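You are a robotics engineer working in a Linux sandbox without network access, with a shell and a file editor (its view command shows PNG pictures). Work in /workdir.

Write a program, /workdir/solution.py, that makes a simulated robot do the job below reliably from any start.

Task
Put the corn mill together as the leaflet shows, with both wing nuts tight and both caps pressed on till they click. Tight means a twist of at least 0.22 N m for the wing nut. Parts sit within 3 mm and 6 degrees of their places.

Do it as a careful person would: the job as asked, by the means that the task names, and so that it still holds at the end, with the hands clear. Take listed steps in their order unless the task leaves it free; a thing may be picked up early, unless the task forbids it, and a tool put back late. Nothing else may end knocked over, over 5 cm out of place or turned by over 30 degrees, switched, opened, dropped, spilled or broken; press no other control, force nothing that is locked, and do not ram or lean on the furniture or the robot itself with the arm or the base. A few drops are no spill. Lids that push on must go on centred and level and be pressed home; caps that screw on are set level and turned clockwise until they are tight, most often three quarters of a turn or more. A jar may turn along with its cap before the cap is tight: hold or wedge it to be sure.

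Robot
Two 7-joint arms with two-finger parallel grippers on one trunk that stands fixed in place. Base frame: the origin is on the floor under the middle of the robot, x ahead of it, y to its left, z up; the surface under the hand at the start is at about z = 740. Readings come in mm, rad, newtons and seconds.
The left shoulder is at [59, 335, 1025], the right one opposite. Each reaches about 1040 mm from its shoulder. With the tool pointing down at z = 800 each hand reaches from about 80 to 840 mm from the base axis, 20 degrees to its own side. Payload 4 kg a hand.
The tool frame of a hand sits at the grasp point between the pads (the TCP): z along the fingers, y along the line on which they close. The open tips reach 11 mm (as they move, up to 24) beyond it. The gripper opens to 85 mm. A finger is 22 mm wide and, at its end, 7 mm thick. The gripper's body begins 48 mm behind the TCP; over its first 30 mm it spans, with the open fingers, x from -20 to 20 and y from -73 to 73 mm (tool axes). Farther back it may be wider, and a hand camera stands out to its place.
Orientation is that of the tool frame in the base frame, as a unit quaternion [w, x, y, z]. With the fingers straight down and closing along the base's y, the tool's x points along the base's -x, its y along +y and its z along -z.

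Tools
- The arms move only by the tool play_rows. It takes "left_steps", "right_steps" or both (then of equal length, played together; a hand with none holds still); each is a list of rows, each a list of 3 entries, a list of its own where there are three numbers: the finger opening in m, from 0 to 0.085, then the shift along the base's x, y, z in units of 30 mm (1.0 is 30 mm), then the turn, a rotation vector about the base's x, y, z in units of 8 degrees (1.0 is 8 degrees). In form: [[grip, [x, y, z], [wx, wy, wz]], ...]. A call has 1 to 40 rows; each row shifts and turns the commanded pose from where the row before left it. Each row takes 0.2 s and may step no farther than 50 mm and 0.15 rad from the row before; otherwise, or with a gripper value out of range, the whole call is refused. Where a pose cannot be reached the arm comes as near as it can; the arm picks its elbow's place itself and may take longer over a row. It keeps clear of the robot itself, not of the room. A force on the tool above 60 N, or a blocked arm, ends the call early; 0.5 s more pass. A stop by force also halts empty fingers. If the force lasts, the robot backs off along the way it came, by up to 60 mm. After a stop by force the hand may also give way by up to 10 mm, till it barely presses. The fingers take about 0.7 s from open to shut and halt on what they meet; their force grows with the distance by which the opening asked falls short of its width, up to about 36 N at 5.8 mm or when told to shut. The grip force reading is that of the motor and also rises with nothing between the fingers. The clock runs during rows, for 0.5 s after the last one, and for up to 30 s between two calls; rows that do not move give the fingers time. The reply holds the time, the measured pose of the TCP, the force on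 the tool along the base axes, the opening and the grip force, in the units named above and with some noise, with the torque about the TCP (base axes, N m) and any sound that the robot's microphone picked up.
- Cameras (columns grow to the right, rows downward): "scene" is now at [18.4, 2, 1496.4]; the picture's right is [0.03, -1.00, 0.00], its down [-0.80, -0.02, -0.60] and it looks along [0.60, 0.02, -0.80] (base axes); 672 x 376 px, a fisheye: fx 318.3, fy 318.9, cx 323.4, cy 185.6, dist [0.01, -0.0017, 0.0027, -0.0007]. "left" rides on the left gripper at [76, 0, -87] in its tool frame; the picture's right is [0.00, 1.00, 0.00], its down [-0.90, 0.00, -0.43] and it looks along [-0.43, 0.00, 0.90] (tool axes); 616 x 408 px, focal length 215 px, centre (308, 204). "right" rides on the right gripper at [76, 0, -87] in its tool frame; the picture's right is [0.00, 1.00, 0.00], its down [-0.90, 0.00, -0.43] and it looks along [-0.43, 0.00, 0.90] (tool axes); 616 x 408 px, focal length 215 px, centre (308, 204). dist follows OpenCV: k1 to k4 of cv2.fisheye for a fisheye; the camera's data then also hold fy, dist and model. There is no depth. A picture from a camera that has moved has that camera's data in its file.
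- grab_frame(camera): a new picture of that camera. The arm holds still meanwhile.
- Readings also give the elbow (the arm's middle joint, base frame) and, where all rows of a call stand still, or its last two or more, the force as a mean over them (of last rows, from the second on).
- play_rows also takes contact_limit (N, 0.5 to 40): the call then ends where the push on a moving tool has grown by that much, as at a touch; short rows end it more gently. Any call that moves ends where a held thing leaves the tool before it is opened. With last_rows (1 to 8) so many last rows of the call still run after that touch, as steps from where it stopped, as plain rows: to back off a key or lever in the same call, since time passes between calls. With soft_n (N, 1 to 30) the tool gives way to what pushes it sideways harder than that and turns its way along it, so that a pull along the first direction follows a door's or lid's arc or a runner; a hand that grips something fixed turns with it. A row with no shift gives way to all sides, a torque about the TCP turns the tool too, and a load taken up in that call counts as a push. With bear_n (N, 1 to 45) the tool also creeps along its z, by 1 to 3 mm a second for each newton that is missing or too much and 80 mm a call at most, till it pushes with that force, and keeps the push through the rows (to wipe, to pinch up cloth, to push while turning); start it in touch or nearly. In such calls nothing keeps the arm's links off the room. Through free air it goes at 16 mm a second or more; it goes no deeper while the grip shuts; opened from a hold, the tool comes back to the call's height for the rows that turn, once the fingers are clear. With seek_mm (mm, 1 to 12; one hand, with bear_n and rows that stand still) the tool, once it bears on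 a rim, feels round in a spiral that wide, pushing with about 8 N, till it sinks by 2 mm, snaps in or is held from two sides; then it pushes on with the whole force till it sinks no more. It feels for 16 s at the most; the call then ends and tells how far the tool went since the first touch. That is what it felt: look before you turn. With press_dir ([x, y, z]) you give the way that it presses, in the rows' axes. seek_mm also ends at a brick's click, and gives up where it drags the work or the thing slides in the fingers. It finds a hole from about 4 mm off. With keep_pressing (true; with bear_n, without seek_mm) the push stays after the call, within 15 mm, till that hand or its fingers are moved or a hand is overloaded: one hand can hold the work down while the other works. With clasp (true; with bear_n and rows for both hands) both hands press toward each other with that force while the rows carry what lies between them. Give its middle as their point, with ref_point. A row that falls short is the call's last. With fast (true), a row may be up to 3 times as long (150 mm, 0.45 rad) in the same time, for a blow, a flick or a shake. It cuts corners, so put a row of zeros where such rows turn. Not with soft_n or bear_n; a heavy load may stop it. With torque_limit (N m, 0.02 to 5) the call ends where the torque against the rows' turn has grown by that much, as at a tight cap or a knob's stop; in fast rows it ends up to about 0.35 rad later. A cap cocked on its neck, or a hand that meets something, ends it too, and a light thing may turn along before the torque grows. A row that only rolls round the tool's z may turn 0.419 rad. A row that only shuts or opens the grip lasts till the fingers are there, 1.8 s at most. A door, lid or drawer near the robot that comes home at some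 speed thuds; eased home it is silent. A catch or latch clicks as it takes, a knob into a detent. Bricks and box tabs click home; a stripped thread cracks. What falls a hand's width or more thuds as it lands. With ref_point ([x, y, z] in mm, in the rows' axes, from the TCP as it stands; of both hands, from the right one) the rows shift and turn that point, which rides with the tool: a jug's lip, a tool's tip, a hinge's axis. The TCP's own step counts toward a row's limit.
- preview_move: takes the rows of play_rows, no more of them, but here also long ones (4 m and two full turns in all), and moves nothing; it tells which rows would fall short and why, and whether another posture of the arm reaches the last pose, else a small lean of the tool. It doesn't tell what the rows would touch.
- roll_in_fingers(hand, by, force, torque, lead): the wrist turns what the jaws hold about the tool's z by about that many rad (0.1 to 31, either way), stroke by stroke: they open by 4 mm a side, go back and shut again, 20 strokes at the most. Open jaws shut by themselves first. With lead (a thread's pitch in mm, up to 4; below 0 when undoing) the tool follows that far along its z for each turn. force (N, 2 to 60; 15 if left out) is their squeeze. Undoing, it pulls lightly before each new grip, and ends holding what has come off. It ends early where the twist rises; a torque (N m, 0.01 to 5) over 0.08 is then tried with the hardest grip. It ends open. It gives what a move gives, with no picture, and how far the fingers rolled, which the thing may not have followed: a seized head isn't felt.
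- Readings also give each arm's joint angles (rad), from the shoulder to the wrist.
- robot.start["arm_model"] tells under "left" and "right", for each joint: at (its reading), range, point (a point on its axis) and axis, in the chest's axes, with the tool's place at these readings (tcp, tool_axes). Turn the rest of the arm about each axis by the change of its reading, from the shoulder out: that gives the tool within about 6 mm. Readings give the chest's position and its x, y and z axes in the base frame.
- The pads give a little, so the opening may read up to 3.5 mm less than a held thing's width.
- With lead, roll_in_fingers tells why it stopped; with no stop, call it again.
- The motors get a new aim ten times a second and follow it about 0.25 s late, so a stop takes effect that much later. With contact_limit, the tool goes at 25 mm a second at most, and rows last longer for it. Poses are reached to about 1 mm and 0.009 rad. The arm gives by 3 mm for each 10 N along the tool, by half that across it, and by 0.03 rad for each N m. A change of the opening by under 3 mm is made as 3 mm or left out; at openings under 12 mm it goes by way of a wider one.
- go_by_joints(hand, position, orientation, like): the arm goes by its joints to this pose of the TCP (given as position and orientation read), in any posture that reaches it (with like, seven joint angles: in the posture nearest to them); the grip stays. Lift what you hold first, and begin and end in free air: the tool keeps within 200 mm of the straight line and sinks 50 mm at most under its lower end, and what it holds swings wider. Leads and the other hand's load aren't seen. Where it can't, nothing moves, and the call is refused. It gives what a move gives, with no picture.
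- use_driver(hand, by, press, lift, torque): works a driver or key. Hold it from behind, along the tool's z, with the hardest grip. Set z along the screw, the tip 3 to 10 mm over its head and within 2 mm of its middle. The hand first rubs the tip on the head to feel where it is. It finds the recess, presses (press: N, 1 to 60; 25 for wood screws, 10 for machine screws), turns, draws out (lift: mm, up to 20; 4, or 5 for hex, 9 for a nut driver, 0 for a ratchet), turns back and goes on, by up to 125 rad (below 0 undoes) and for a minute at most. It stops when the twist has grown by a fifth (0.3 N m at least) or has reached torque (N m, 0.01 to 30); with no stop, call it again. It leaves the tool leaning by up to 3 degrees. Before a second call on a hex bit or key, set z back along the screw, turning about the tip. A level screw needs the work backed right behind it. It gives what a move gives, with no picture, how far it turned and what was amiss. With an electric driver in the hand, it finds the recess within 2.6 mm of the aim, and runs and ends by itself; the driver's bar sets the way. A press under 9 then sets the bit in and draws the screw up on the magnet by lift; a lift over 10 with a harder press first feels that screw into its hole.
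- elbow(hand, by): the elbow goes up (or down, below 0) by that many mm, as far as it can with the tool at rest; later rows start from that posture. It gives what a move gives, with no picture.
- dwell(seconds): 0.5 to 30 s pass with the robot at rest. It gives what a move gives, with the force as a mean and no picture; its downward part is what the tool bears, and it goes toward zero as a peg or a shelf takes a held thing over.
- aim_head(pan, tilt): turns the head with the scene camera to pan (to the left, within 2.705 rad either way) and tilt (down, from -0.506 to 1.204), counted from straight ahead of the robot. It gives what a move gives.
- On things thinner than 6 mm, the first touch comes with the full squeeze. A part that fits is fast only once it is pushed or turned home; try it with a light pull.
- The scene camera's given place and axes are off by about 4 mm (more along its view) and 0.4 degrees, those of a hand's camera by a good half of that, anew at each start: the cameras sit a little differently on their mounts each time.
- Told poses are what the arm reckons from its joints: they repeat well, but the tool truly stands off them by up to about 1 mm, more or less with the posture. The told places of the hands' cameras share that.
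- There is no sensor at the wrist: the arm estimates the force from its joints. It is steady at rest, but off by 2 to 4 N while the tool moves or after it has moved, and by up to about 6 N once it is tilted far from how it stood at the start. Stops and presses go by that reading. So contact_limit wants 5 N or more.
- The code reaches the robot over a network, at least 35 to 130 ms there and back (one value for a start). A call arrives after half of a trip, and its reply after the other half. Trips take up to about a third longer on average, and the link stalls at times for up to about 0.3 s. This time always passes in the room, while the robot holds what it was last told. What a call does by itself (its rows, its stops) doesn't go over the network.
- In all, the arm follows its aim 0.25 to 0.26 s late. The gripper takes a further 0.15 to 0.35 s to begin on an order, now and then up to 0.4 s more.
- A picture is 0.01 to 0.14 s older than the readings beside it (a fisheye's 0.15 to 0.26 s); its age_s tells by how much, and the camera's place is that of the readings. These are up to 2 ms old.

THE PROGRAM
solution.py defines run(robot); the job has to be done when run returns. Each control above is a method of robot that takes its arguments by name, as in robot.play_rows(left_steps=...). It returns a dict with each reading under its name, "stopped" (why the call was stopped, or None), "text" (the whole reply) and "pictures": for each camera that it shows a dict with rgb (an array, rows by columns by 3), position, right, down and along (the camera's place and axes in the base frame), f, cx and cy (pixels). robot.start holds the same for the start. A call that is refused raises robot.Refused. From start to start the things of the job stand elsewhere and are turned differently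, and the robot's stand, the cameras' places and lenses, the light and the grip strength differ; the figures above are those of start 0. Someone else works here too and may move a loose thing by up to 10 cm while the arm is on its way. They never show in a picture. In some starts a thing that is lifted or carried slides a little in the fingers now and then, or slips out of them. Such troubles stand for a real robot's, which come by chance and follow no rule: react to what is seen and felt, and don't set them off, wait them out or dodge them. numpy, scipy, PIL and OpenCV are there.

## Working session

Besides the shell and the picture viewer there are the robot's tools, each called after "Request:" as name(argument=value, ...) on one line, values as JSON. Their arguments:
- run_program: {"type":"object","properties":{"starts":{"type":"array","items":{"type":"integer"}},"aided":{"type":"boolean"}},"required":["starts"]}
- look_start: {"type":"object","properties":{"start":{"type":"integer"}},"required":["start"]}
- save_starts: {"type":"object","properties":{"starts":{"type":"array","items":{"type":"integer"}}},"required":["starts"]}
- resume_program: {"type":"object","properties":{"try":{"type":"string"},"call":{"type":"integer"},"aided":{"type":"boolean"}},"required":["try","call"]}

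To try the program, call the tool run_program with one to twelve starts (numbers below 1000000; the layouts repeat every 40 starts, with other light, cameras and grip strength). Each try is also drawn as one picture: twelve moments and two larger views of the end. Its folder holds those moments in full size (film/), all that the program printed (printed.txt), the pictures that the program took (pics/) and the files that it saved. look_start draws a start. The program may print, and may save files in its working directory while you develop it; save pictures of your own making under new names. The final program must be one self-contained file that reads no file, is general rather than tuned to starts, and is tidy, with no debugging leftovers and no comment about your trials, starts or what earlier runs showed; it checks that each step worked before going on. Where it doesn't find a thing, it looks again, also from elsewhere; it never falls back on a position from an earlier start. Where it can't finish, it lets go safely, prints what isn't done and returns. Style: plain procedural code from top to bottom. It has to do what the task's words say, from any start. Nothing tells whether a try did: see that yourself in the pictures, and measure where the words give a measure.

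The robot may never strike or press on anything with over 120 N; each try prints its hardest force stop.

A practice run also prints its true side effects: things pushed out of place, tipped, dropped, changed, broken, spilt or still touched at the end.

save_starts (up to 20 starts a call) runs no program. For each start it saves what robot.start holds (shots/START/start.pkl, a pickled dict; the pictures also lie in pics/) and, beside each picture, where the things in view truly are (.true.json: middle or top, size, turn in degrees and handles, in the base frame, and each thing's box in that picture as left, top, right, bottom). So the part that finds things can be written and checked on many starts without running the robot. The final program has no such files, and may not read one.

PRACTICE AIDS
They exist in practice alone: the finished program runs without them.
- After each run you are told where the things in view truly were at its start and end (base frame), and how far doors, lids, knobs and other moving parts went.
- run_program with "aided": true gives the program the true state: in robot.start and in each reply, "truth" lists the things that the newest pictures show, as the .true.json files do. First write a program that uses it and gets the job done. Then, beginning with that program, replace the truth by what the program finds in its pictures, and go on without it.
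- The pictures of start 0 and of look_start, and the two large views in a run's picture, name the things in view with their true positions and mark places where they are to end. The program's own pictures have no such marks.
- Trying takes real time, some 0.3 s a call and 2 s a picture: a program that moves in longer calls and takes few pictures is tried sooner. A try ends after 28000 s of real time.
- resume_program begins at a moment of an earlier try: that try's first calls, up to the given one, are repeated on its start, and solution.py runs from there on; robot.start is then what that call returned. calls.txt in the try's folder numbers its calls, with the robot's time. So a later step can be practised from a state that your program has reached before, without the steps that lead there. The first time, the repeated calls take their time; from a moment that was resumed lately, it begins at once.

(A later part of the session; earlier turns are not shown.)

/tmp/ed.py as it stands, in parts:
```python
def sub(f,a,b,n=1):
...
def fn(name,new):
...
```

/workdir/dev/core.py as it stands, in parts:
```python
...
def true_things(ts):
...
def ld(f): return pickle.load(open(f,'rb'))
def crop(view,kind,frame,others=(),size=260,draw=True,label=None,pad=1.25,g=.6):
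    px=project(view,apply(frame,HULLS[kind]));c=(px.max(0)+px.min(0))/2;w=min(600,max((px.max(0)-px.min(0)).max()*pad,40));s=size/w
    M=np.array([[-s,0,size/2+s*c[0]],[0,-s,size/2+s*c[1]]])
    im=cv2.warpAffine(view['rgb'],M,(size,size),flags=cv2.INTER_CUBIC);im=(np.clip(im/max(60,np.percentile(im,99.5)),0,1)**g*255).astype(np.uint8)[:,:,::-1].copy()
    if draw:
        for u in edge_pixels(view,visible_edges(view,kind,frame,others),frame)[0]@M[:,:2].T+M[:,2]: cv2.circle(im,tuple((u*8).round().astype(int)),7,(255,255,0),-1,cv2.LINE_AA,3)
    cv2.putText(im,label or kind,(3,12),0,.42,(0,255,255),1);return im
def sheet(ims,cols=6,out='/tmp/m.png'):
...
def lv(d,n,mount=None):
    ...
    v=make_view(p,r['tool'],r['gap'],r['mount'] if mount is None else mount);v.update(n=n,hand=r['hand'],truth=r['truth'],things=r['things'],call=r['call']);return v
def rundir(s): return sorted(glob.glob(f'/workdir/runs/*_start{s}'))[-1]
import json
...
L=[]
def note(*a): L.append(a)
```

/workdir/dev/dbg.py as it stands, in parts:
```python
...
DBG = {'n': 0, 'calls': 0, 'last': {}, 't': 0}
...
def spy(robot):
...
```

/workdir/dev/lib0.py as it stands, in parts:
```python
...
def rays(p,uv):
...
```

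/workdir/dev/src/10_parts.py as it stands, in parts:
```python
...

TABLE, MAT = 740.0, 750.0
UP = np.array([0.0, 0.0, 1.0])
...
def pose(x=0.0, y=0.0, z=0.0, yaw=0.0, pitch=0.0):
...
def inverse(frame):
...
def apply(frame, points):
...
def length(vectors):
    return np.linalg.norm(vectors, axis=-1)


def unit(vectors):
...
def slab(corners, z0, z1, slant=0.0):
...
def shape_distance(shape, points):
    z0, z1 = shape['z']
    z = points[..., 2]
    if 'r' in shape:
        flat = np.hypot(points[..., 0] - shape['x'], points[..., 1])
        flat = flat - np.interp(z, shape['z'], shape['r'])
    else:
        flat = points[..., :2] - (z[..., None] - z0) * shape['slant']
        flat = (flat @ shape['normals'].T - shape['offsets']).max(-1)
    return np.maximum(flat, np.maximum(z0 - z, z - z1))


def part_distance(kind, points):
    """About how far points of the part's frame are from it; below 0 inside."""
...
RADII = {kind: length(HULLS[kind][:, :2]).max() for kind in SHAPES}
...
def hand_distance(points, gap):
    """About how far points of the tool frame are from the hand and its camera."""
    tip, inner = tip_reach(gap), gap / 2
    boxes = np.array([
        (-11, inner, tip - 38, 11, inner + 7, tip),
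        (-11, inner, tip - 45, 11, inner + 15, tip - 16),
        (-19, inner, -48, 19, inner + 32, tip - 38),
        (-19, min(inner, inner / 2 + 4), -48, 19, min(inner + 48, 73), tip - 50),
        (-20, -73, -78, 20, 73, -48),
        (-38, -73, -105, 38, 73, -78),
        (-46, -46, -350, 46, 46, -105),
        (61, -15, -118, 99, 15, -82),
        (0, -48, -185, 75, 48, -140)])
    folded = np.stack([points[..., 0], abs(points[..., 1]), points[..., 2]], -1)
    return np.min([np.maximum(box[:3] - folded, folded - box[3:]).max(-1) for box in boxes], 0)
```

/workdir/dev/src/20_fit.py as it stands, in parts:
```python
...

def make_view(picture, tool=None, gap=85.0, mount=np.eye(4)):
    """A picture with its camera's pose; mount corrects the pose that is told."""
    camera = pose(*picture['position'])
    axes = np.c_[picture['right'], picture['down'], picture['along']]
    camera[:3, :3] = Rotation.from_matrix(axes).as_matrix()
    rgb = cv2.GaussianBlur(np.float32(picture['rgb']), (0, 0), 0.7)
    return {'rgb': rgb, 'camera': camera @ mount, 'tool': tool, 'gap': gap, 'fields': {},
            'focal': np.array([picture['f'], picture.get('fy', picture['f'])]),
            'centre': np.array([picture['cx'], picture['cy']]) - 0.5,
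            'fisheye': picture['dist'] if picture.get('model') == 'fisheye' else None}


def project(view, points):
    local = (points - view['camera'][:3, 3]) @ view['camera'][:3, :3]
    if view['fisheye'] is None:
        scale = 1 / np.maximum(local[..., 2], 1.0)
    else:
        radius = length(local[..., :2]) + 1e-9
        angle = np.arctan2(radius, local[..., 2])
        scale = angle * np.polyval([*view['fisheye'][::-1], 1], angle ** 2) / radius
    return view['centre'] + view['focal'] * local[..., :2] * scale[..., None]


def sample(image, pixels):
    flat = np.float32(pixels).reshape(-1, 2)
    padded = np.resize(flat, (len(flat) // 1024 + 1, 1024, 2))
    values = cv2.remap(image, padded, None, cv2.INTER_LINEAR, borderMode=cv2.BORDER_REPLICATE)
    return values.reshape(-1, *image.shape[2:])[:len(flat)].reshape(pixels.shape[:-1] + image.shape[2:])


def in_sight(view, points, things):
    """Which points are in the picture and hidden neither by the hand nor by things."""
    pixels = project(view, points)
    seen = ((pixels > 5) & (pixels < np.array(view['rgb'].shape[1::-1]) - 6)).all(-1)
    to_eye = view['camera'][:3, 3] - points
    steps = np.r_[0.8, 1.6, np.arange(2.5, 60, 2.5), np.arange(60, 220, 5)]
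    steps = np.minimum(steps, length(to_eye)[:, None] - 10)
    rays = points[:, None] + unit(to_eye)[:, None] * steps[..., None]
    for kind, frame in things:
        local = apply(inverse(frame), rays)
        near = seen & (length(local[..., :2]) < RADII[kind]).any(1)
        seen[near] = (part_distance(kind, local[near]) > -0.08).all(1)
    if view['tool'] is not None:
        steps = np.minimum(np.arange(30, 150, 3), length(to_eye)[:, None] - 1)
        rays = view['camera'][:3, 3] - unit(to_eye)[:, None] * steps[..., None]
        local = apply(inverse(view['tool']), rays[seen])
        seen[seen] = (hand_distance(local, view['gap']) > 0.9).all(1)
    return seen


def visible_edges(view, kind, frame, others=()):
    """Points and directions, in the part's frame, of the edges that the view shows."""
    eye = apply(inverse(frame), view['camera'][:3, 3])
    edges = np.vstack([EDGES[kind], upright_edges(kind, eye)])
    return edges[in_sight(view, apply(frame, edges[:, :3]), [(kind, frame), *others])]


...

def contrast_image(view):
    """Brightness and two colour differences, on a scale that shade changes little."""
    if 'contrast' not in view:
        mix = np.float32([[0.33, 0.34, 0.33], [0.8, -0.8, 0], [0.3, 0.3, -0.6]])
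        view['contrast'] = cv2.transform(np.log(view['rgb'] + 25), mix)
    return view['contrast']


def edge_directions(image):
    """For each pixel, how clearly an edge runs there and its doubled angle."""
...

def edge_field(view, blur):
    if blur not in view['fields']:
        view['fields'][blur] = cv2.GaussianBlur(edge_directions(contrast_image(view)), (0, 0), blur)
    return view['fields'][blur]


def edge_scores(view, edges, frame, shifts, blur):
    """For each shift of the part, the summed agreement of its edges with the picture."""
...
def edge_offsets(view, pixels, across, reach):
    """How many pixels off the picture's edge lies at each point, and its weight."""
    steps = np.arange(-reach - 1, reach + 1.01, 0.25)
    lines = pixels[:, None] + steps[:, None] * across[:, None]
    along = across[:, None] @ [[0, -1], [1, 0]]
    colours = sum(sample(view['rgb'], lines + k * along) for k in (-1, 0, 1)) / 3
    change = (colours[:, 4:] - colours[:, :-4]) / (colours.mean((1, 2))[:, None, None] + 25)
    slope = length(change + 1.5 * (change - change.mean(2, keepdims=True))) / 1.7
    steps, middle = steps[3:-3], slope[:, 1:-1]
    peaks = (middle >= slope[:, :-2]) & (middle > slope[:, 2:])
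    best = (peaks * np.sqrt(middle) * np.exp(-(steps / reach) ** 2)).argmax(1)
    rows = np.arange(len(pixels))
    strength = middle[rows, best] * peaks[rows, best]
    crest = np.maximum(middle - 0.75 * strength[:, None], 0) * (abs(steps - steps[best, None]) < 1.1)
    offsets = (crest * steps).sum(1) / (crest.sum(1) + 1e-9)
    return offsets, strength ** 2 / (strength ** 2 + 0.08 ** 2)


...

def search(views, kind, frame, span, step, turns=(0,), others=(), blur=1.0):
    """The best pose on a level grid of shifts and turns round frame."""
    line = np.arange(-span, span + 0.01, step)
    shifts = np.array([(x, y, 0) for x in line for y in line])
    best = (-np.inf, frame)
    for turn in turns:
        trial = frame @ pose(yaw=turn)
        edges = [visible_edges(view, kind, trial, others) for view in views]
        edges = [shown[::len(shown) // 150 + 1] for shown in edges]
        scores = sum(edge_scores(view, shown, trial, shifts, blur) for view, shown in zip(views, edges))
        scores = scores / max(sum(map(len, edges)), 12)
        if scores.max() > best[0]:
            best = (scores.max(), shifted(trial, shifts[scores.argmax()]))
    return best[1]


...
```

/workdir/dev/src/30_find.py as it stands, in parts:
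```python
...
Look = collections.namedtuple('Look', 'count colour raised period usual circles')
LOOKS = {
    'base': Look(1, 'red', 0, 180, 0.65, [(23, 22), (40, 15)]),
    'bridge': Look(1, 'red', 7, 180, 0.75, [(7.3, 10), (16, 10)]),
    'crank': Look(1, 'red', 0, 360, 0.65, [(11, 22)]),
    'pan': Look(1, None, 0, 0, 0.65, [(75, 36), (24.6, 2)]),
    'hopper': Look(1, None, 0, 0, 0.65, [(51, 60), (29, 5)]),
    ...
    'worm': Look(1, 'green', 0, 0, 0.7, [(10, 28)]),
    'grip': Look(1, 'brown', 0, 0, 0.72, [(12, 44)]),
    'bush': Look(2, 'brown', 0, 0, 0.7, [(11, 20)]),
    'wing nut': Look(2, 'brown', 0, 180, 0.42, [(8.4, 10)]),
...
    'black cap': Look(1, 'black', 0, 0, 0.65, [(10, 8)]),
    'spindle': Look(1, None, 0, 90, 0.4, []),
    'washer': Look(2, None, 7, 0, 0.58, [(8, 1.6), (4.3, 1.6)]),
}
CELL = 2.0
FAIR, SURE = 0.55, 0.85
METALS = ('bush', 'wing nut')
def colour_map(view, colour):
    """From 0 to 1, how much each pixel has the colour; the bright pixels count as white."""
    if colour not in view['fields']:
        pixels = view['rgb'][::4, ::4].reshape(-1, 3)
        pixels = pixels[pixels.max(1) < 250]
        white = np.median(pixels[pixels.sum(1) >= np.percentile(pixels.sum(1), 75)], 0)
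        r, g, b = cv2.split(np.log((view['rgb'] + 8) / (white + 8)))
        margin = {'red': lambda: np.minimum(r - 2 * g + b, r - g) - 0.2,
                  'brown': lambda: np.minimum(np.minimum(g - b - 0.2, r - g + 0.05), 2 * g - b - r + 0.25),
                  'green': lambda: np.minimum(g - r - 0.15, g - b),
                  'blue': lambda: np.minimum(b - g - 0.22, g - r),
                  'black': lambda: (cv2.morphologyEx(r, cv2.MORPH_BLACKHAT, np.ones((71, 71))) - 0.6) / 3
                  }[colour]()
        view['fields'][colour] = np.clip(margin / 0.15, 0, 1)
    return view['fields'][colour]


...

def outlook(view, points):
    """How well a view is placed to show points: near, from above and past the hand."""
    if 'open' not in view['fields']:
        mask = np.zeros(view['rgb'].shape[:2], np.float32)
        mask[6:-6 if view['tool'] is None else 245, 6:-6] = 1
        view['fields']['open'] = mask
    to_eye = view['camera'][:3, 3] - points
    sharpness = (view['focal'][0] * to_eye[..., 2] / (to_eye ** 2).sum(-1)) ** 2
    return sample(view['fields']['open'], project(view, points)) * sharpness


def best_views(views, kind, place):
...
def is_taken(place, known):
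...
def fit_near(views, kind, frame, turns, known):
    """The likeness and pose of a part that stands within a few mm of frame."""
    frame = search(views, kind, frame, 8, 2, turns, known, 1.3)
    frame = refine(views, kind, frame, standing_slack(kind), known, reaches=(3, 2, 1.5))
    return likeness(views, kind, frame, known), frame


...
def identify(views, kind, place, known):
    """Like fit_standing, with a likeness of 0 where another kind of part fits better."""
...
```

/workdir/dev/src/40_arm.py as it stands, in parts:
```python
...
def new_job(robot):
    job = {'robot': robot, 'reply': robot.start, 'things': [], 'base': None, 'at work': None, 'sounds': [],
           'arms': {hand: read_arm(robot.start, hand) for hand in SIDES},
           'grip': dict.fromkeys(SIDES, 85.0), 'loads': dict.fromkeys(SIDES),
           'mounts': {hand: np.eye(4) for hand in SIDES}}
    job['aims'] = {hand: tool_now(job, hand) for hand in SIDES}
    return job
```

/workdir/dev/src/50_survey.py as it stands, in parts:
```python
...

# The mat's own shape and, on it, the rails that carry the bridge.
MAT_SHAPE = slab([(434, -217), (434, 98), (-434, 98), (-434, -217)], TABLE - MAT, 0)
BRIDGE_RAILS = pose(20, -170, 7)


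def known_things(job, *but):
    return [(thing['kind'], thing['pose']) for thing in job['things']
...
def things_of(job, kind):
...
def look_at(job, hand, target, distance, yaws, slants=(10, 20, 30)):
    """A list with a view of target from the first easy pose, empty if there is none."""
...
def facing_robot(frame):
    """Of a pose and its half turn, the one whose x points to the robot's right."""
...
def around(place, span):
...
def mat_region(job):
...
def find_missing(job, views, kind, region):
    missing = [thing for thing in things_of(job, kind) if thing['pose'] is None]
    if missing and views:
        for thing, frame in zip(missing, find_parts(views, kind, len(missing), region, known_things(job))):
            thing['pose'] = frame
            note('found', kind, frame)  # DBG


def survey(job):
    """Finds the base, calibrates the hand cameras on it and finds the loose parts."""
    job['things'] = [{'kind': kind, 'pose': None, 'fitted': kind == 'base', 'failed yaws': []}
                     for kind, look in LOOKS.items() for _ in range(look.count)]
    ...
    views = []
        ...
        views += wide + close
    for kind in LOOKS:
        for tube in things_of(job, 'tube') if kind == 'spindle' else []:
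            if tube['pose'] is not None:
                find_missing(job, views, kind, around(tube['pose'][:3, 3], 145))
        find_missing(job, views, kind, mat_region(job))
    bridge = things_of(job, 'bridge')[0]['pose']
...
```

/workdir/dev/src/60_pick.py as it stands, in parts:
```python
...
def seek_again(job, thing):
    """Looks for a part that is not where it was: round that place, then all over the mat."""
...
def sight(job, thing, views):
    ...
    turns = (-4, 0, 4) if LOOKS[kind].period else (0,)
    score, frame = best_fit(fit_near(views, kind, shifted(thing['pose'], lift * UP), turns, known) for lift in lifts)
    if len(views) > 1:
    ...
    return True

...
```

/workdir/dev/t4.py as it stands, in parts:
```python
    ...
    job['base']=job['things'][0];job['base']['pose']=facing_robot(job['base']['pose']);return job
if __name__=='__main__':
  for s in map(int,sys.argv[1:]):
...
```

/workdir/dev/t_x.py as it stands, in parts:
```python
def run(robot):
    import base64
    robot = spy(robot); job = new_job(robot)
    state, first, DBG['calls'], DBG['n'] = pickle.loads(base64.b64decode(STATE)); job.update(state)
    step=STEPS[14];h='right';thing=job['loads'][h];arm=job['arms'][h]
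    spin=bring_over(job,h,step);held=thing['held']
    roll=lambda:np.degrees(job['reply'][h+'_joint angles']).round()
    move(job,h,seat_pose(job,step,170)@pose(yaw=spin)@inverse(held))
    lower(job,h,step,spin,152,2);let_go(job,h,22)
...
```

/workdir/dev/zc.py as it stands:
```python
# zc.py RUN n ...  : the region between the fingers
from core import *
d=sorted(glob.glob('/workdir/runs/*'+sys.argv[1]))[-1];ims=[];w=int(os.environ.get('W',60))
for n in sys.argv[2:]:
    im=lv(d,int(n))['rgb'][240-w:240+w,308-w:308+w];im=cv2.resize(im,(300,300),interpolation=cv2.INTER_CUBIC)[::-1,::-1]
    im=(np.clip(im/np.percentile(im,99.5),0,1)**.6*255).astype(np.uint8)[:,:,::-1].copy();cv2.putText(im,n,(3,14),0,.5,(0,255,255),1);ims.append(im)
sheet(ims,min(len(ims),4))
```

```bash
cd /workdir/runs; for d in 019*; do echo "$d $(grep -c found $d/log.txt) $(stat -c %y $d/v001.pkl | cut -c12-19) $(stat -c %y $d/v016.pkl | cut -c12-19) $(tail -1 $d/log.txt | cut -c1-60)"; done; free -m; nproc; cat /sys/fs/cgroup/memory.max /sys/fs/cgroup/memory.events 2>/dev/null; ps aux --sort=-rss | head -5 | cut -c1-150; cat /workdir/dev/t2.py; uptime
```

```text
019_start0 12 00:01:34 00:02:25 found bush <577.4 116.3 750.0 yaw -0.0 tilt 0.0>
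019_start10 8 00:02:00 00:02:47 found worm <460.6 48.9 750.0 yaw -0.0 tilt 0.0>
019_start12 6 00:02:22 00:03:17 found bed stone <530.0 181.6 750.0 yaw -0.0 tilt 0.0>
019_start13 10 00:02:00 00:02:45 found grip <516.3 -314.2 750.0 yaw -0.0 tilt 0.0>
019_start19 8 00:02:21 00:03:22 found tube <718.5 -208.4 750.0 yaw -0.0 tilt 0.0>
019_start2 9 00:01:33 00:02:23    try bush [437.2 -5.65] 0.78 [435.56 -5.04 740. ]
019_start3 8 00:02:08 00:03:02 found tube <696.6 -167.0 750.0 yaw -0.0 tilt 0.0>
019_start4 9 00:02:08 00:03:00 found worm <354.1 122.7 750.0 yaw -0.0 tilt 0.0>
019_start5 6 00:02:20 00:03:17 found bed stone <632.6 287.5 750.0 yaw -0.0 tilt 0.0>
019_start7 10 00:01:40 00:02:29    try bush [ 323.41 -240.61] 0.39 [ 320.25 -245. 740. ]
019_start8 12 00:01:40 00:02:33 found bush <448.4 238.3 750.0 yaw -0.0 tilt 0.0>
019_start9 8 00:02:24 00:03:21 found tube <536.6 -135.1 750.0 yaw -0.0 tilt 0.0>
               total        used        free      shared  buff/cache   available
Mem:            3984         351        3656          13         195        3633
Swap:              0           0           0
2
USER       PID %CPU %MEM    VSZ   RSS TTY      STAT START   TIME COMMAND
root         1  0.3  0.3  65564 13404 ?        S<Ll Jan03   0:43 /process_api --firecracker-init --addr 0.0.0.0:2024 --max-ws-buffer-size 32768 --bloc
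agent     4722  0.0  0.1   7112  4236 ?        R    00:19   0:00 ps aux --sort=-rss
agent      574  0.0  0.0   6152  3680 ?        Ss   Jan03   0:00 bash /dev/fd/3
from t3 import *
for s in map(int,sys.argv[1:]):
    V,T,b=survey_views(s);t=time.time()
    known=[('base',b)];x,y=b[:2,3]
    for k in list(LOOKS)[1:]:
        L.clear();t1=time.time();c=np.mean([f[:2,3] for kk,f in known if kk=='tube'] or [[0,0]],0);fs=find_parts(V,k,LOOKS[k][0],(*(c-115),*(c+115)) if k=='spindle' else (x-380,y-560,x+220,y+580),known);known+=[(k,f) for f in fs]
        tr=[x for kk,x in T if kk==k]
        err=[min(((f-x)[:3,3] for x in tr),key=length).round().tolist() if tr else f[:3,3].round().tolist() for f in fs]
        print('  ',k,err,round(wrap(yaw_of(fs[0])-yaw_of(tr[0]),LOOKS[k][3])) if tr and fs and LOOKS[k][3] else '',np.array([a[3] for a in L]),round(time.time()-t1))
    print('t',round(time.time()-t))
 00:20:00 up  3:27,  0 users,  load average: 14.94, 28.50, 20.32
```

```bash
cd /workdir/dev; export OMP_NUM_THREADS=1; cat > t5.py <<'E'
# t5.py RUNDIR... : replays the survey offline
from core import *
import core,resource
class R: pass
def replay(d):
    s=int(d.split('start')[-1])%40;r=R();r.start=ld(f'/workdir/shots/{s if s<20 else 0}/start.pkl');job=new_job(r);n=[0]
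    def la(job,hand,*a,**k):
        v=lv(d,n[0]+1,job['mounts'][hand])
        if v['hand']!=hand: return []
        n[0]+=1;return [v]
    core.look_at=la;core.find_base=lambda job: lv(d,1)['things'][0]['pose']
    T=true_things(sum([ld(f'{d}/v{i:03d}.pkl')['truth'] or [] for i in range(1,17)],[]))
    t=time.time();survey(job);out=[]
    for th in job['things']:
        tr=[f for k,f in T if k==th['kind']]
        if th['pose'] is None: out.append(th['kind']+':MISSING')
        elif len(tr)<LOOKS[th['kind']].count and not any(length((f-th['pose'])[:3,3])<4 for f in tr): out.append('%s?%.2f'%(th['kind'],max(a[3] for a in L if a[0]=='   try' and a[1]==th['kind'] and length(a[4]-th['pose'][:3,3])<1)))
        else:
            e=min(((th['pose']-f)[:3,3] for f in tr),key=length)
            if length(e)>3: out.append('%s:%s'%(th['kind'],e.round()))
    print(d[-8:],' '.join(out),round(time.time()-t),'s',resource.getrusage(0).ru_maxrss//1024,'MB',flush=True);L.clear();return job
if __name__=='__main__':
    print(resource.getrusage(0).ru_maxrss//1024)
    for a in sys.argv[1:]: replay(sorted(glob.glob('/workdir/runs/*'+a))[-1])
E
python3 -m cProfile -o /tmp/p t5.py 019_start0; python3 -c "
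import pstats;pstats.Stats('/tmp/p').sort_stats('tottime').print_stats(14)" | tail -20 | cut -c1-150; python3 -c "import threadpoolctl"; grep "base in" ../runs/019*/log.txt | cut -c12-
```

```text
82
9_start0 wing nut?1.11 wing nut?0.99 blue cap?1.15 black cap?1.29 69 s 427 MB
   Ordered by: internal time
   List reduced from 2344 to 14 due to restriction <14>

   ncalls  tottime  percall  cumtime  percall filename:lineno(function)
     1696   14.151    0.008   14.151    0.008 {filter2D}
   153020   13.081    0.000   13.081    0.000 {method 'reduce' of 'numpy.ufunc' objects}
    12636   12.022    0.001   12.022    0.001 /workdir/dev/src/20_fit.py:17(project)
     7088    3.708    0.001    3.708    0.001 {remap}
    58000    3.538    0.000    6.869    0.000 /workdir/dev/src/10_parts.py:128(shape_distance)
     3481    2.403    0.001    2.403    0.001 {built-in method numpy._core._multiarray_umath.c_einsum}
    26465    2.167    0.000    2.171    0.000 /workdir/dev/src/10_parts.py:33(apply)
     1408    2.023    0.001   10.519    0.007 /workdir/dev/src/30_find.py:64(outlook)
       28    1.853    0.066   37.938    1.355 /workdir/dev/src/30_find.py:90(circle_scores)
     1708    1.543    0.001    6.657    0.004 /workdir/dev/src/10_parts.py:227(hand_distance)
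     1708    1.381    0.001   23.093    0.014 /workdir/dev/src/20_fit.py:35(in_sight)
     1426    0.747    0.001    0.747    0.001 {Scharr}


_start0/log.txt:  base in views [0.81 0.74 0.79 0.81 0.75 0.7 0.72 0.75]
_start0/log.txt:  base in views [0.79 0.77 0.77 0.79 0.74 0.7 0.69 0.75]
_start10/log.txt:  base in views [0.78 0.69 0.75 0.8 0.64 0.65 0.73 0.69]
_start10/log.txt:  base in views [0.78 0.78 0.79 0.77 0.78 0.73 0.72 0.77]
_start12/log.txt:  base in views [0.76 0.73 0.81 0.83 0.74 0.74 0.79 0.73]
_start12/log.txt:  base in views [0.63 0.76 0.79 0.78 0.77 0.74 0.73 0.73]
_start13/log.txt:  base in views [0.8 0.67 0.78 0.81 0.72 0.72 0.73 0.76]
_start13/log.txt:  base in views [0.76 0.77 0.76 0.78 0.72 0.71 0.69 0.72]
_start19/log.txt:  base in views [0.71 0.69 0.77 0.81 0.74 0.75 0.72 0.72]
_start19/log.txt:  base in views [0.79 0.71 0.76 0.72 0.69 0.69 0.7 0.72]
_start2/log.txt:  base in views [0.82 0.72 0.75 0.79 0.66 0.67 0.69 0.71]
_start2/log.txt:  base in views [0.79 0.78 0.77 0.81 0.77 0.75 0.68 0.75]
_start3/log.txt:  base in views [0.77 0.73 0.81 0.8 0.76 0.75 0.75 0.78]
_start3/log.txt:  base in views [0.81 0.79 0.78 0.8 0.78 0.75 0.74 0.75]
_start4/log.txt:  base in views [0.79 0.71 0.77 0.78 0.7 0.74 0.77 0.74]
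_start4/log.txt:  base in views [0.78 0.76 0.75 0.78 0.73 0.68 0.7 0.73]
_start5/log.txt:  base in views [0.8 0.72 0.78 0.8 0.7 0.72 0.68 0.72]
_start5/log.txt:  base in views [0.83 0.8 0.78 0.8 0.76 0.74 0.74 0.72]
_start7/log.txt:  base in views [0.77 0.7 0.77 0.81 0.66 0.68 0.72 0.69]
_start7/log.txt:  base in views [0.8 0.79 0.77 0.77 0.76 0.71 0.72 0.73]
_start8/log.txt:  base in views [0.85 0.71 0.79 0.8 0.73 0.73 0.72 0.74]
_start8/log.txt:  base in views [0.8 0.78 0.77 0.81 0.78 0.75 0.75 0.75]
_start9/log.txt:  base in views [0.79 0.72 0.79 0.81 0.73 0.76 0.78 0.74]
_start9/log.txt:  base in views [0.73 0.77 0.77 0.8 0.77 0.76 0.75 0.76]Traceback (most recent call last):
  File "<string>", line 1, in <module>
    import threadpoolctl
ModuleNotFoundError: No module named 'threadpoolctl'
```

```bash
cd /workdir/dev; export OMP_NUM_THREADS=1; cat > /tmp/a.py <<'E'
from ed import *
sub('10',"    return np.linalg.norm(vectors, axis=-1)","    return np.sqrt(np.einsum('...i,...i', vectors, vectors))")
sub('10',"""        flat = (flat @ shape['normals'].T - shape['offsets']).max(-1)
""","""        flat = np.max([flat[..., 0] * a + flat[..., 1] * b - offset
                       for (a, b), offset in zip(shape['normals'], shape['offsets'])], 0)
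""")
sub('10',"""        flat = np.hypot(points[..., 0] - shape['x'], points[..., 1])
""","""        flat = np.sqrt((points[..., 0] - shape['x']) ** 2 + points[..., 1] ** 2)
""")
sub('10',"""    folded = np.stack([points[..., 0], abs(points[..., 1]), points[..., 2]], -1)
    return np.min([np.maximum(box[:3] - folded, folded - box[3:]).max(-1) for box in boxes], 0)""","""    folded = np.array([points[..., 0].ravel(), abs(points[..., 1]).ravel(), points[..., 2].ravel()])
    distances = [np.maximum(box[:3] - folded, folded - box[3:]).max(0) for box in boxes[..., None]]
    return np.min(distances, 0).reshape(points.shape[:-1])""")
sub('20',"""    rgb = cv2.GaussianBlur(np.float32(picture['rgb']), (0, 0), 0.7)
""","""    rgb = packed(cv2.GaussianBlur(np.float32(picture['rgb']) / 255, (0, 0), 0.7))
""")
sub('20',"""def make_view(""",'''def packed(image):
    """An image of values under 8 in 16 bits, as sample takes it."""
    return np.int16(image * 4096)


def make_view(''')
fn('sample','''
def sample(image, pixels):
    flat = np.float32(pixels).reshape(-1, 2)
    padded = np.resize(flat, (len(flat) // 1024 + 1, 1024, 2))
    values = cv2.remap(image, padded, None, cv2.INTER_LINEAR, borderMode=cv2.BORDER_REPLICATE)
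    values = np.float32(values.reshape(-1, *image.shape[2:])[:len(flat)]) / 4096
    return values.reshape(pixels.shape[:-1] + image.shape[2:])
''')
fn('project','''
def project(view, points):
    axes, eye = view['camera'][:3, :3].T, view['camera'][:3, 3:]
    x, y, z = axes @ points.reshape(-1, 3).T - axes @ eye
    if view['fisheye'] is None:
        scale = 1 / np.maximum(z, 1.0)
    else:
        radius = np.hypot(x, y) + 1e-9
        angle = np.arctan2(radius, z)
        scale = angle * np.polyval([*view['fisheye'][::-1], 1], angle ** 2) / radius
    pixels = [centre + focal * side * scale for centre, focal, side in zip(view['centre'], view['focal'], (x, y))]
    return np.stack(pixels, -1).reshape(points.shape[:-1] + (2,))


def in_frame(view, pixels):
    high, wide, _ = view['rgb'].shape
    return (abs(pixels[..., 0] - wide / 2) < wide / 2 - 6) & (abs(pixels[..., 1] - high / 2) < high / 2 - 6)
''')
sub('20',"""    pixels = project(view, points)
    seen = ((pixels > 5) & (pixels < np.array(view['rgb'].shape[1::-1]) - 6)).all(-1)
""","""    seen = in_frame(view, project(view, points))
""")
sub('20',"""        local = apply(inverse(frame), rays)
        near = seen & (length(local[..., :2]) < RADII[kind]).any(1)
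        seen[near] = (part_distance(kind, local[near]) > -0.08).all(1)
""","""        into = inverse(frame)
        ends, ways = apply(into, points)[:, :2], unit((to_eye @ into[:3, :3].T)[:, :2])
        nearest = ends + ways * np.maximum(-(ends * ways).sum(1), 0)[:, None]
        near = seen & (length(nearest) < RADII[kind] + 1)
        if near.any():
            seen[near] = (part_distance(kind, apply(into, rays[near])) > -0.08).all(1)
""")
fn('contrast_image','''
def contrast_image(rgb):
    """Brightness and two colour differences, on a scale that shade changes little."""
    mix = np.float32([[0.33, 0.34, 0.33], [0.8, -0.8, 0], [0.3, 0.3, -0.6]])
    return cv2.transform(cv2.log(rgb + np.float32(0.1)), mix)
''')
fn('edge_field','''
def edge_field(view, blur):
    if blur not in view['fields']:
        field = edge_directions(contrast_image(np.float32(view['rgb']) / 4096))
        view['fields'][blur] = packed(cv2.GaussianBlur(field, (0, 0), blur))
    return view['fields'][blur]
''')
sub('20',"[:, None, None] + 25)","[:, None, None] + 0.1)")
sub('20',"others=(), blur=1.0):","others=()):")
sub('20',"trial, shifts, blur) for","trial, shifts, 1.2) for")
sub('30',", known, 1.3)",", known)",2)
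sub('30',"""        pixels = view['rgb'][::4, ::4].reshape(-1, 3)
""","""        rgb = np.float32(view['rgb']) / 16
        pixels = rgb[::4, ::4].reshape(-1, 3)
""")
sub('30',"(view['rgb'] + 8)","(rgb + 8)")
sub('30',"= np.clip(margin / 0.15, 0, 1)","= packed(np.clip(margin / 0.15, 0, 1))")
fn('outlook','''
def outlook(view, points):
    """How well a view is placed to show points: near, from above and past the hand."""
    pixels, to_eye = project(view, points), view['camera'][:3, 3] - points
    free = in_frame(view, pixels) & ((pixels[..., 1] < 245) | (view['tool'] is None))
    return free * (view['focal'][0] * to_eye[..., 2] / length(to_eye) ** 2) ** 2
''')
fn('circle_scores','''
def circle_score(view, kind, radius, plane):
    """For a grid of middles, how well a view shows a level circle with the part's colour."""
    pixels = project(view, plane)
    reach = int(radius / CELL) + 3
    v, u = np.mgrid[-reach:reach + 1, -reach:reach + 1]
    ring = np.exp(-(np.hypot(u, v) - radius / CELL) ** 2 / 1.2)
    kernel = ring / ring.sum() * np.exp(2j * np.arctan2(v, u))
    field = edge_directions(contrast_image(sample(view['rgb'], pixels)))
    score = cv2.filter2D(field[..., 0], -1, kernel.real) + cv2.filter2D(field[..., 1], -1, kernel.imag)
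    if not LOOKS[kind].colour:
        return score
    side = round(0.85 * radius / CELL) * 2 + 1
    share = cv2.blur(sample(colour_map(view, LOOKS[kind].colour), pixels), (side, side))
    return (score + 0.3) * (share + (0.4 if kind in METALS else 0.1))


def circle_scores(views, kind, feet):
    """For a grid of places, how well the pictures show the part's circles and colour there."""
    total, weights = np.zeros(feet.shape[:2]), np.full(feet.shape[:2], 0.03)
    for view, (radius, height) in itertools.product(views, LOOKS[kind].circles):
        eye = view['camera'][:3, 3]
        near = abs(feet[0, :, 1] - eye[1]) < eye[2] - MAT
        if near.any():
            plane = feet[:, near] + height * UP
            weight = outlook(view, plane)
            total[:, near] += weight * circle_score(view, kind, radius, plane)
            weights[:, near] += weight
    return total / weights
''')
sub('core.py',"cv2.warpAffine(view['rgb'],","cv2.warpAffine(np.float32(view['rgb'])/16,")
sub('zc.py',"['rgb'][240-w:240+w,308-w:308+w]","['rgb'][240-w:240+w,308-w:308+w].astype(np.float32)")
sub('10',"TABLE, MAT = ","cv2.setNumThreads(1)\n\nTABLE, MAT = ")
E
python3 /tmp/a.py; python3 -m cProfile -o /tmp/p t5.py 019_start0; python3 -c "
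import pstats;pstats.Stats('/tmp/p').sort_stats('tottime').print_stats(10)" | tail -13 | cut -c1-150
```

```text
82
9_start0 wing nut?1.13 wing nut?0.99 blue cap?1.15 black cap?1.30 31 s 232 MB
   ncalls  tottime  percall  cumtime  percall filename:lineno(function)
     1344    7.017    0.005    7.017    0.005 {filter2D}
    21370    2.638    0.000    3.556    0.000 /workdir/dev/src/10_parts.py:130(shape_distance)
       28    2.151    0.077   17.350    0.620 /workdir/dev/src/30_find.py:103(circle_scores)
    86920    1.910    0.000    1.910    0.000 {built-in method numpy._core._multiarray_umath.c_einsum}
     5752    1.883    0.000    1.883    0.000 {remap}
    12808    1.753    0.000    3.655    0.000 /workdir/dev/src/20_fit.py:22(project)
    91734    1.524    0.000    1.524    0.000 {method 'reshape' of 'numpy.ndarray' objects}
     1732    1.467    0.001    7.754    0.004 /workdir/dev/src/20_fit.py:48(in_sight)
    82726    0.910    0.000    0.910    0.000 {method 'reduce' of 'numpy.ufunc' objects}
    31069    0.898    0.000    0.904    0.000 /workdir/dev/src/10_parts.py:35(apply)
```

```bash
cd /workdir/dev; export OMP_NUM_THREADS=1; cat > /tmp/a.py <<'E'
import sys;sys.path.insert(0,'/workdir/dev')
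from core import *
ims=[]
for s,ns in ((2,(1,3)),(10,(1,3)),(7,(3,)),(9,(4,))):
    for n in ns:
        im=np.uint8(lv(f'/workdir/runs/019_start{s}',n)['rgb']/16.1)[:280,:,::-1].copy();cv2.putText(im,f'{s}/{n}',(3,14),0,.5,(0,255,255),1);ims.append(im)
sheet(ims,2)
E
python3 /tmp/a.py; grep -h "try tube" ../runs/019_start{2,7,13}/log.txt
```

```text
   try tube [ 593.2 -153.65] 1.07 [ 593.31 -152.88 750. ]
   try tube [233.2 418.35] 0 [229.17 424.33 750. ]
   try tube [ 277.2 -129.65] 0.08 [ 276.5 -129.01 750. ]
   try tube [239.2 372.35] 0.06 [229.03 368.21 740. ]
   try tube [ 235.2 -107.65] 0.06 [ 229.21 -109.45 750. ]
   try tube [231.2 470.35] 0.03 [234.45 467.67 750. ]
   try tube [ 237.2 -251.65] -0.09 [ 233.26 -242.85 750. ]
   try tube [731.41 231.39] 0.05 [731.23 227.65 740. ]
   try tube [ 559.41 -146.61] 1.02 [ 557.94 -145.97 750. ]
   try tube [ 239.41 -292.61] -0.09 [ 250.03 -301.12 740. ]
   try tube [ 231.41 -244.61] -0.05 [ 221.8 -248.4 750. ]
   try tube [ 239.41 -318.61] -0.11 [ 241.94 -324.24 750. ]
   try tube [ 553.41 -200.61] 1.15 [ 553.76 -200.64 750. ]
   try tube [ 337.81 -280.66] 0.04 [ 338.04 -275.77 750. ]
   try tube [ 339.81 -184.66] 0.09 [ 340.18 -185.2 750. ]
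   try tube [ 331.81 -300.66] -0.05 [ 338.64 -292.19 750. ]
   try tube [ 617.81 -168.66] 1.14 [ 617.27 -168.73 750. ]
   try tube [ 333.81 -204.66] 0.1 [ 329.89 -201.04 740. ]
   try tube [ 337.81 -256.66] 0.04 [ 338.12 -256.34 750. ]
   try tube [ 615.81 -224.66] 1.07 [ 615.5 -223.85 750. ]
```

View /tmp/m.png

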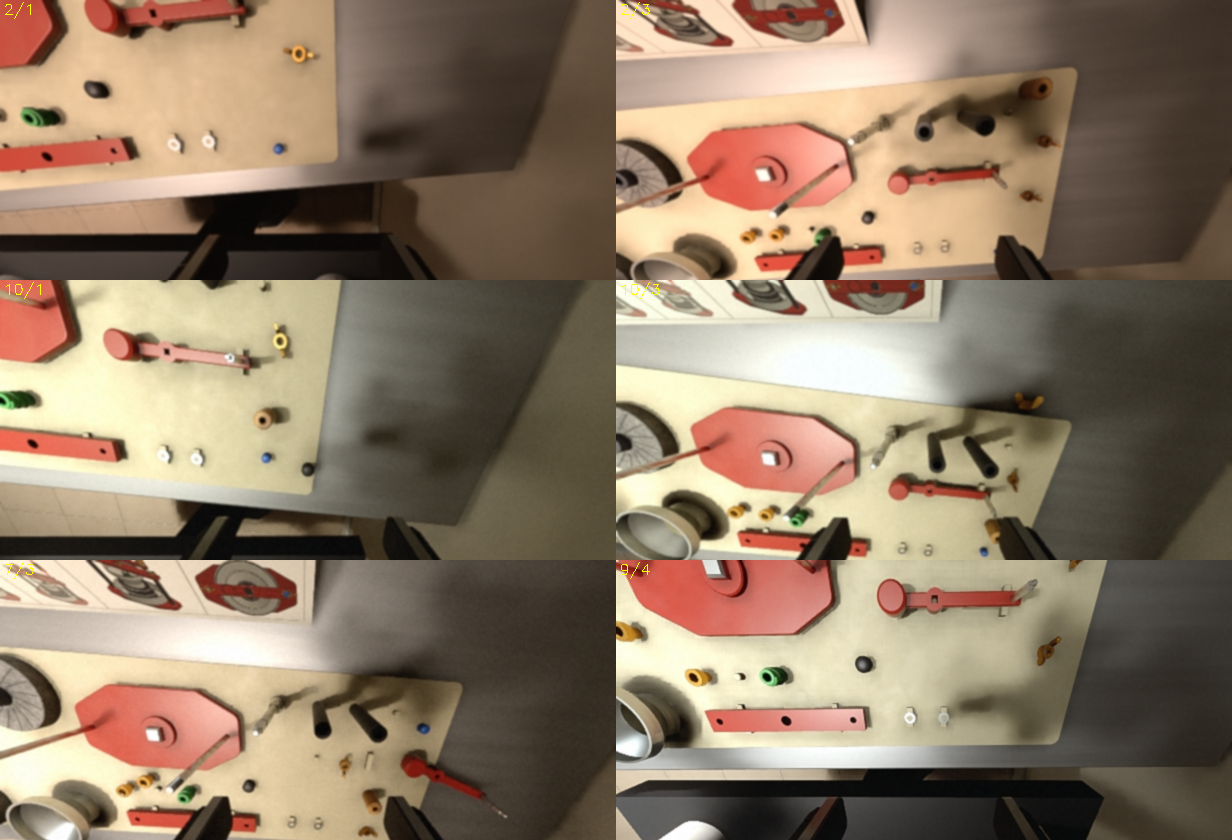

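```bash
cd /workdir/dev; export OMP_NUM_THREADS=1; cat > /tmp/a.py <<'E'
from ed import *
sub('50',"""# The mat's own shape and, on it, the rails that carry the bridge.
MAT_SHAPE = slab([(434, -217), (434, 98), (-434, 98), (-434, -217)], TABLE - MAT, 0)
BRIDGE_RAILS = pose(20, -170, 7)


""","")
sub('30',"""CELL = 2.0
""","""
# The mat's own shape, and the rails, pegs and socket on it: the first places to look at.
MAT_SHAPE = slab([(434, -217), (434, 98), (-434, 98), (-434, -217)], TABLE - MAT, 0)
HOLDERS = {'bridge': [(20, -170)], 'washer': [(200, -170), (250, -170)],
           'tube': [(230, 50), (285, 50)], 'spindle': [(170, 50)],
           'bush': [(-85, -110), (-35, -110)], 'worm': [(20, -110)], 'grip': [(335, 50)]}
CELL = 2.0
""")
fn('find_parts','''
def likely_places(views, kind, region, mat):
    """Places in region (x0, y0, x1, y1) to try, best first; with the mat known, only near it."""
    if mat is not None:
        for holder in HOLDERS.get(kind, []):
            x, y, z = apply(mat, [*holder, 0])
            if region[0] < x < region[2] and region[1] < y < region[3]:
                yield np.array([x, y, z])
    for place in (round_places if LOOKS[kind].circles else slender_places)(views, kind, region):
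        if mat is None or apply(inverse(mat), place)[1] > MAT_SHAPE['corners'][0, 1] - 40:
            yield place


def find_parts(views, kind, count, region, known, mat=None):
    """The poses of up to count standing parts of a kind, apart from the known things."""
    places = (place for place in likely_places(views, kind, region, mat) if not is_taken(place, known))
    fits, found = [], []
    for place in itertools.islice(places, count + 7):
        score, frame = identify(best_views(views, kind, place), kind, place, known)
        note('   try', kind, place[:2], round(score, 2), frame[:3, 3])  # DBG
        if score > FAIR and not is_taken(frame[:3, 3], known):
            fits.append((score, frame))
        found = []
        for score, frame in sorted(fits, key=lambda fit: -fit[0]):
            if len(found) < count and not is_taken(frame[:3, 3], [(kind, other) for other in found]):
                found.append(frame)
                if len(found) == count and score > SURE:
                    return found
    return found
''')
sub('50',"""        for thing, frame in zip(missing, find_parts(views, kind, len(missing), region, known_things(job))):
""","""        frames = find_parts(views, kind, len(missing), region, known_things(job), job['mat'])
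        for thing, frame in zip(missing, frames):
""")
sub('50',"""    for kind in LOOKS:
        for tube in things_of(job, 'tube') if kind == 'spindle' else []:
            if tube['pose'] is not None:
                find_missing(job, views, kind, around(tube['pose'][:3, 3], 145))
        find_missing(job, views, kind, mat_region(job))
    bridge = things_of(job, 'bridge')[0]['pose']
    job['mat'] = job['base']['pose'] if bridge is None else facing_robot(bridge) @ inverse(BRIDGE_RAILS)
""","""    find_missing(job, views, 'bridge', mat_region(job))
    bridge = things_of(job, 'bridge')[0]
    if bridge['pose'] is None:
        seek_again(job, bridge)
    job['mat'] = facing_robot(bridge['pose']) @ inverse(pose(*HOLDERS['bridge'][0], LOOKS['bridge'].raised))
    for kind in LOOKS:
        find_missing(job, views, kind, mat_region(job))
""")
sub('40',"'base': None, 'at work': None, 'sounds': [],","'base': None, 'mat': None,\n           'at work': None, 'sounds': [],")
E
python3 /tmp/a.py; sed -i "s/    print(d\[-8:\]/    if os.environ.get('V'): print([(a[1][:4],a[3]) for a in L if a[0]=='   try' and a[1] in os.environ['V']])\n    print(d[-8:]/; s/^import core,resource/import core,resource;np.set_printoptions(legacy='1.25')/" t5.py; export V="washer bush wing nut spindle"; python3 t5.py 019_start{2,7,3} > /tmp/o1 & python3 t5.py 019_start{9,10,13} > /tmp/o2; wait; cat /tmp/o1 /tmp/o2
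```

```text
80
[('bush', 0.84), ('bush', 0.73), ('bush', 0.53), ('bush', 0.44), ('bush', 0.73), ('bush', 0.85), ('bush', 0.77), ('bush', 0.18), ('bush', 0.37), ('wing', 0.86), ('wing', 1.0), ('spin', 1.25), ('wash', 1.11), ('wash', 0.83), ('wash', 1.1), ('wash', 0.97), ('wash', 0.81), ('wash', 0.82), ('wash', 0.93)]
9_start2 bush:[  30. -157.  -10.] wing nut?1.00 wing nut?0.86 blue cap?1.08 black cap:MISSING washer:[ 39. 239.   0.] 27 s 226 MB
[('bush', 0.9), ('bush', 0.14), ('bush', 0.96), ('wing', 0.79), ('wing', 1.11), ('wing', 0.0), ('wing', 0.52), ('wing', 0.45), ('wing', 0.55), ('wing', 0.43), ('wing', 0.35), ('wing', 0.74), ('spin', 1.13), ('wash', 1.17), ('wash', 0.99)]
9_start7 wing nut?1.11 blue cap?1.02 black cap?1.31 25 s 226 MB
[('bush', 0.9), ('bush', 0.97), ('wing', 1.02), ('wing', 1.12), ('spin', 1.15), ('wash', 1.25), ('wash', 1.09)]
9_start3 blue cap?1.09 black cap?1.38 21 s 226 MB
80
[('bush', 0.91), ('bush', 0.12), ('bush', 0.99), ('wing', 1.03), ('wing', 0.96), ('spin', 1.29), ('wash', 1.14), ('wash', 1.03)]
9_start9 blue cap?1.16 21 s 219 MB
[('bush', 0.77), ('bush', 0.88), ('bush', 0.88), ('bush', 0.0), ('bush', 0.78), ('bush', 0.7), ('bush', 0.32), ('bush', 0.38), ('bush', 0.47), ('wing', 1.02), ('wing', 0.4), ('wing', 0.45), ('wing', 0.5), ('wing', 0.53), ('wing', 0.46), ('wing', 0.5), ('wing', 0.29), ('wing', 0.71), ('spin', 1.16), ('wash', 1.09), ('wash', 0.84), ('wash', 1.09), ('wash', 0.59), ('wash', 0.93)]
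_start10 wing nut?1.02 wing nut:MISSING blue cap?1.04 black cap?1.07 washer:[402.  -1.   0.] 27 s 219 MB
[('bush', 0.09), ('bush', 0.09), ('bush', 0.92), ('bush', 0.49), ('bush', 0.89), ('wing', 0.79), ('wing', 0.95), ('wing', 0.0), ('wing', 0.51), ('wing', 0.42), ('wing', 0.14), ('wing', 0.33), ('wing', 0.47), ('wing', 0.41), ('spin', 0.99), ('wash', 0.98), ('wash', 0.85)]
_start13 blue cap?1.07 26 s 227 MB
```

```bash
cd /workdir/dev; export OMP_NUM_THREADS=1; cat > /tmp/a.py <<'E'
from ed import *
sub('30',"""    'blue cap': Look(1, 'blue', 0, 0, 0.7, [(7.1, 8)]),
    'black cap': Look(1, 'black', 0, 0, 0.65, [(10, 8)]),
""","")
sub('30',"""    'grip': Look(""","""    'blue cap': Look(1, 'blue', 0, 0, 0.73, [(7.1, 8)]),
    'black cap': Look(1, 'black', 0, 0, 0.78, [(10, 8)]),
    'grip': Look(""")
sub('30',"'brown', 0, 0, 0.7, [(11, 20)]","'brown', 0, 0, 0.66, [(11, 20)]")
sub('30',"to try, best first; with the mat known, only near it.","to try, best first, each with a credit for being a holder.")
sub('30',"yield np.array([x, y, z])","yield np.array([x, y, z]), 0.2")
sub('30',"            yield place\n","            yield place, 0.0\n")
sub('30',"(place for place in likely_places(views, kind, region, mat) if not is_taken(place, known))","(likely for likely in likely_places(views, kind, region, mat) if not is_taken(likely[0], known))")
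sub('30',"for place in itertools.islice(places","for place, credit in itertools.islice(places")
sub('30',"            fits.append((score, frame))\n        found","            fits.append((score + credit, frame))\n        found")
open('/workdir/dev/t_x.py','w').write('''def run(robot):
    import os
    robot = spy(robot); job = new_job(robot); note([(k,v) for k,v in os.environ.items() if 'THREAD' in k])
    survey(job)
    p = apply(job['mat'], [280, 135, -10] if job['mat'][0,3] < 530 else [385, 115, -10])
    for yaws in ((180, 200, 160), (90, 70, 110), (270, 250, 290)):
        look_at(job, 'right', p, 210, yaws, (25, 15, 5))
''')
E
python3 /tmp/a.py; python3 t5.py 019_start{2,7,8} > /tmp/o1 & python3 t5.py 019_start{5,10,13} > /tmp/o2; wait; cat /tmp/o1 /tmp/o2; python3 build.py t_x.py
```

```text
80
9_start2 blue cap?1.03 black cap?1.12 wing nut?1.00 wing nut?0.86 23 s 225 MB
9_start7 blue cap?0.98 black cap?1.09 wing nut?1.11 26 s 225 MB
9_start8 blue cap?1.10 black cap?1.13 21 s 228 MB
80
9_start5 blue cap?1.10 black cap?1.17 23 s 225 MB
_start10 blue cap?0.99 black cap?0.89 wing nut?1.02 wing nut:MISSING 24 s 225 MB
_start13 blue cap?1.03 26 s 229 MB
1722 lines
```

Request:
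run_program(starts=[6,10], aided=true)

```text
start 6: the program ran to its end; ended at 68 s after 34 calls; force stops 0; side effects: none; picture: runs/020_start6/film.png
truly, at the start (base frame, mm): corn mill base middle [496.0, 91.0, 832.0], turned -88.0 degrees; masa pan middle [493.0, 460.0, 768.0], turned 173.0 degrees; furrowed bed stone middle [554.0, 294.0, 769.0], turned 81.0 degrees; bronze bush middle [389.0, 54.0, 761.0], turned -177.0 degrees; bronze bush middle [452.0, 242.0, 760.0], turned 25.0 degrees; steel spindle middle [553.0, -76.0, 822.0], turned -88.0 degrees; runner stone middle [284.0, 399.0, 769.0], turned 179.0 degrees; feed worm middle [411.0, 260.0, 765.0], turned 88.0 degrees; corn hopper middle [293.0, 249.0, 780.0], turned 100.0 degrees; spacer tube middle [555.0, -136.0, 811.0], turned -88.0 degrees; spacer tube middle [558.0, -191.0, 811.0], turned -88.0 degrees; bridge bar middle [327.0, 64.0, 762.0], turned -88.0 degrees; washer middle [334.0, -116.0, 758.0], turned -88.0 degrees; washer middle [336.0, -166.0, 758.0], turned -88.0 degrees; crank arm middle [476.0, -163.0, 788.0], turned -88.0 degrees; wooden crank grip middle [402.0, -227.0, 772.0], turned 56.0 degrees
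truly, at the end (base frame, mm): corn mill base middle [496.0, 91.0, 832.0], turned -88.0 degrees; masa pan middle [493.0, 460.0, 768.0], turned 173.0 degrees; furrowed bed stone middle [554.0, 294.0, 769.0], turned 81.0 degrees; bronze bush middle [389.0, 54.0, 761.0], turned -177.0 degrees; bronze bush middle [452.0, 242.0, 760.0], turned 25.0 degrees; steel spindle middle [553.0, -76.0, 822.0], turned -88.0 degrees; runner stone middle [284.0, 399.0, 769.0], turned 179.0 degrees; feed worm middle [411.0, 260.0, 765.0], turned 88.0 degrees; corn hopper middle [293.0, 249.0, 780.0], turned 100.0 degrees; spacer tube middle [555.0, -136.0, 811.0], turned -88.0 degrees; spacer tube middle [558.0, -191.0, 811.0], turned -88.0 degrees; bridge bar middle [327.0, 64.0, 762.0], turned -88.0 degrees; washer middle [334.0, -116.0, 758.0], turned -88.0 degrees; washer middle [336.0, -166.0, 758.0], turned -88.0 degrees; crank arm middle [476.0, -163.0, 788.0], turned -88.0 degrees; wooden crank grip middle [402.0, -227.0, 772.0], turned 56.0 degrees

start 10: the program ran to its end; ended at 70 s after 34 calls; force stops 0; side effects: none; picture: runs/020_start10/film.png
truly, at the start (base frame, mm): corn mill base middle [572.0, 56.0, 832.0], turned -97.0 degrees; masa pan middle [696.0, 452.0, 768.0], turned -57.0 degrees; furrowed bed stone middle [595.0, 262.0, 769.0], turned 71.0 degrees; bronze bush middle [472.0, 154.0, 760.0], turned -97.0 degrees; bronze bush middle [467.0, 104.0, 760.0], turned -97.0 degrees; steel spindle middle [602.0, -118.0, 822.0], turned -97.0 degrees; runner stone middle [502.0, 424.0, 769.0], turned 1.0 degrees; feed worm middle [460.0, 49.0, 765.0], turned -97.0 degrees; corn hopper middle [451.0, 254.0, 780.0], turned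 89.0 degrees; spacer tube middle [595.0, -178.0, 811.0], turned -97.0 degrees; spacer tube middle [589.0, -232.0, 811.0], turned -97.0 degrees; bridge bar middle [401.0, 56.0, 762.0], turned -97.0 degrees; washer middle [380.0, -123.0, 758.0], turned -97.0 degrees; washer middle [374.0, -172.0, 758.0], turned -97.0 degrees; crank arm middle [513.0, -191.0, 788.0], turned -97.0 degrees; wooden crank grip middle [437.0, -286.0, 772.0], turned -143.0 degrees
truly, at the end (base frame, mm): corn mill base middle [572.0, 56.0, 832.0], turned -97.0 degrees; masa pan middle [696.0, 452.0, 768.0], turned -57.0 degrees; furrowed bed stone middle [595.0, 262.0, 769.0], turned 71.0 degrees; bronze bush middle [472.0, 154.0, 760.0], turned -97.0 degrees; bronze bush middle [467.0, 104.0, 760.0], turned -97.0 degrees; steel spindle middle [602.0, -118.0, 822.0], turned -97.0 degrees; runner stone middle [502.0, 424.0, 769.0], turned 1.0 degrees; feed worm middle [460.0, 49.0, 765.0], turned -97.0 degrees; corn hopper middle [451.0, 254.0, 780.0], turned 89.0 degrees; spacer tube middle [595.0, -178.0, 811.0], turned -97.0 degrees; spacer tube middle [589.0, -232.0, 811.0], turned -97.0 degrees; bridge bar middle [401.0, 56.0, 762.0], turned -97.0 degrees; washer middle [380.0, -123.0, 758.0], turned -97.0 degrees; washer middle [374.0, -172.0, 758.0], turned -97.0 degrees; crank arm middle [513.0, -191.0, 788.0], turned -97.0 degrees; wooden crank grip middle [437.0, -286.0, 772.0], turned -143.0 degrees
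```

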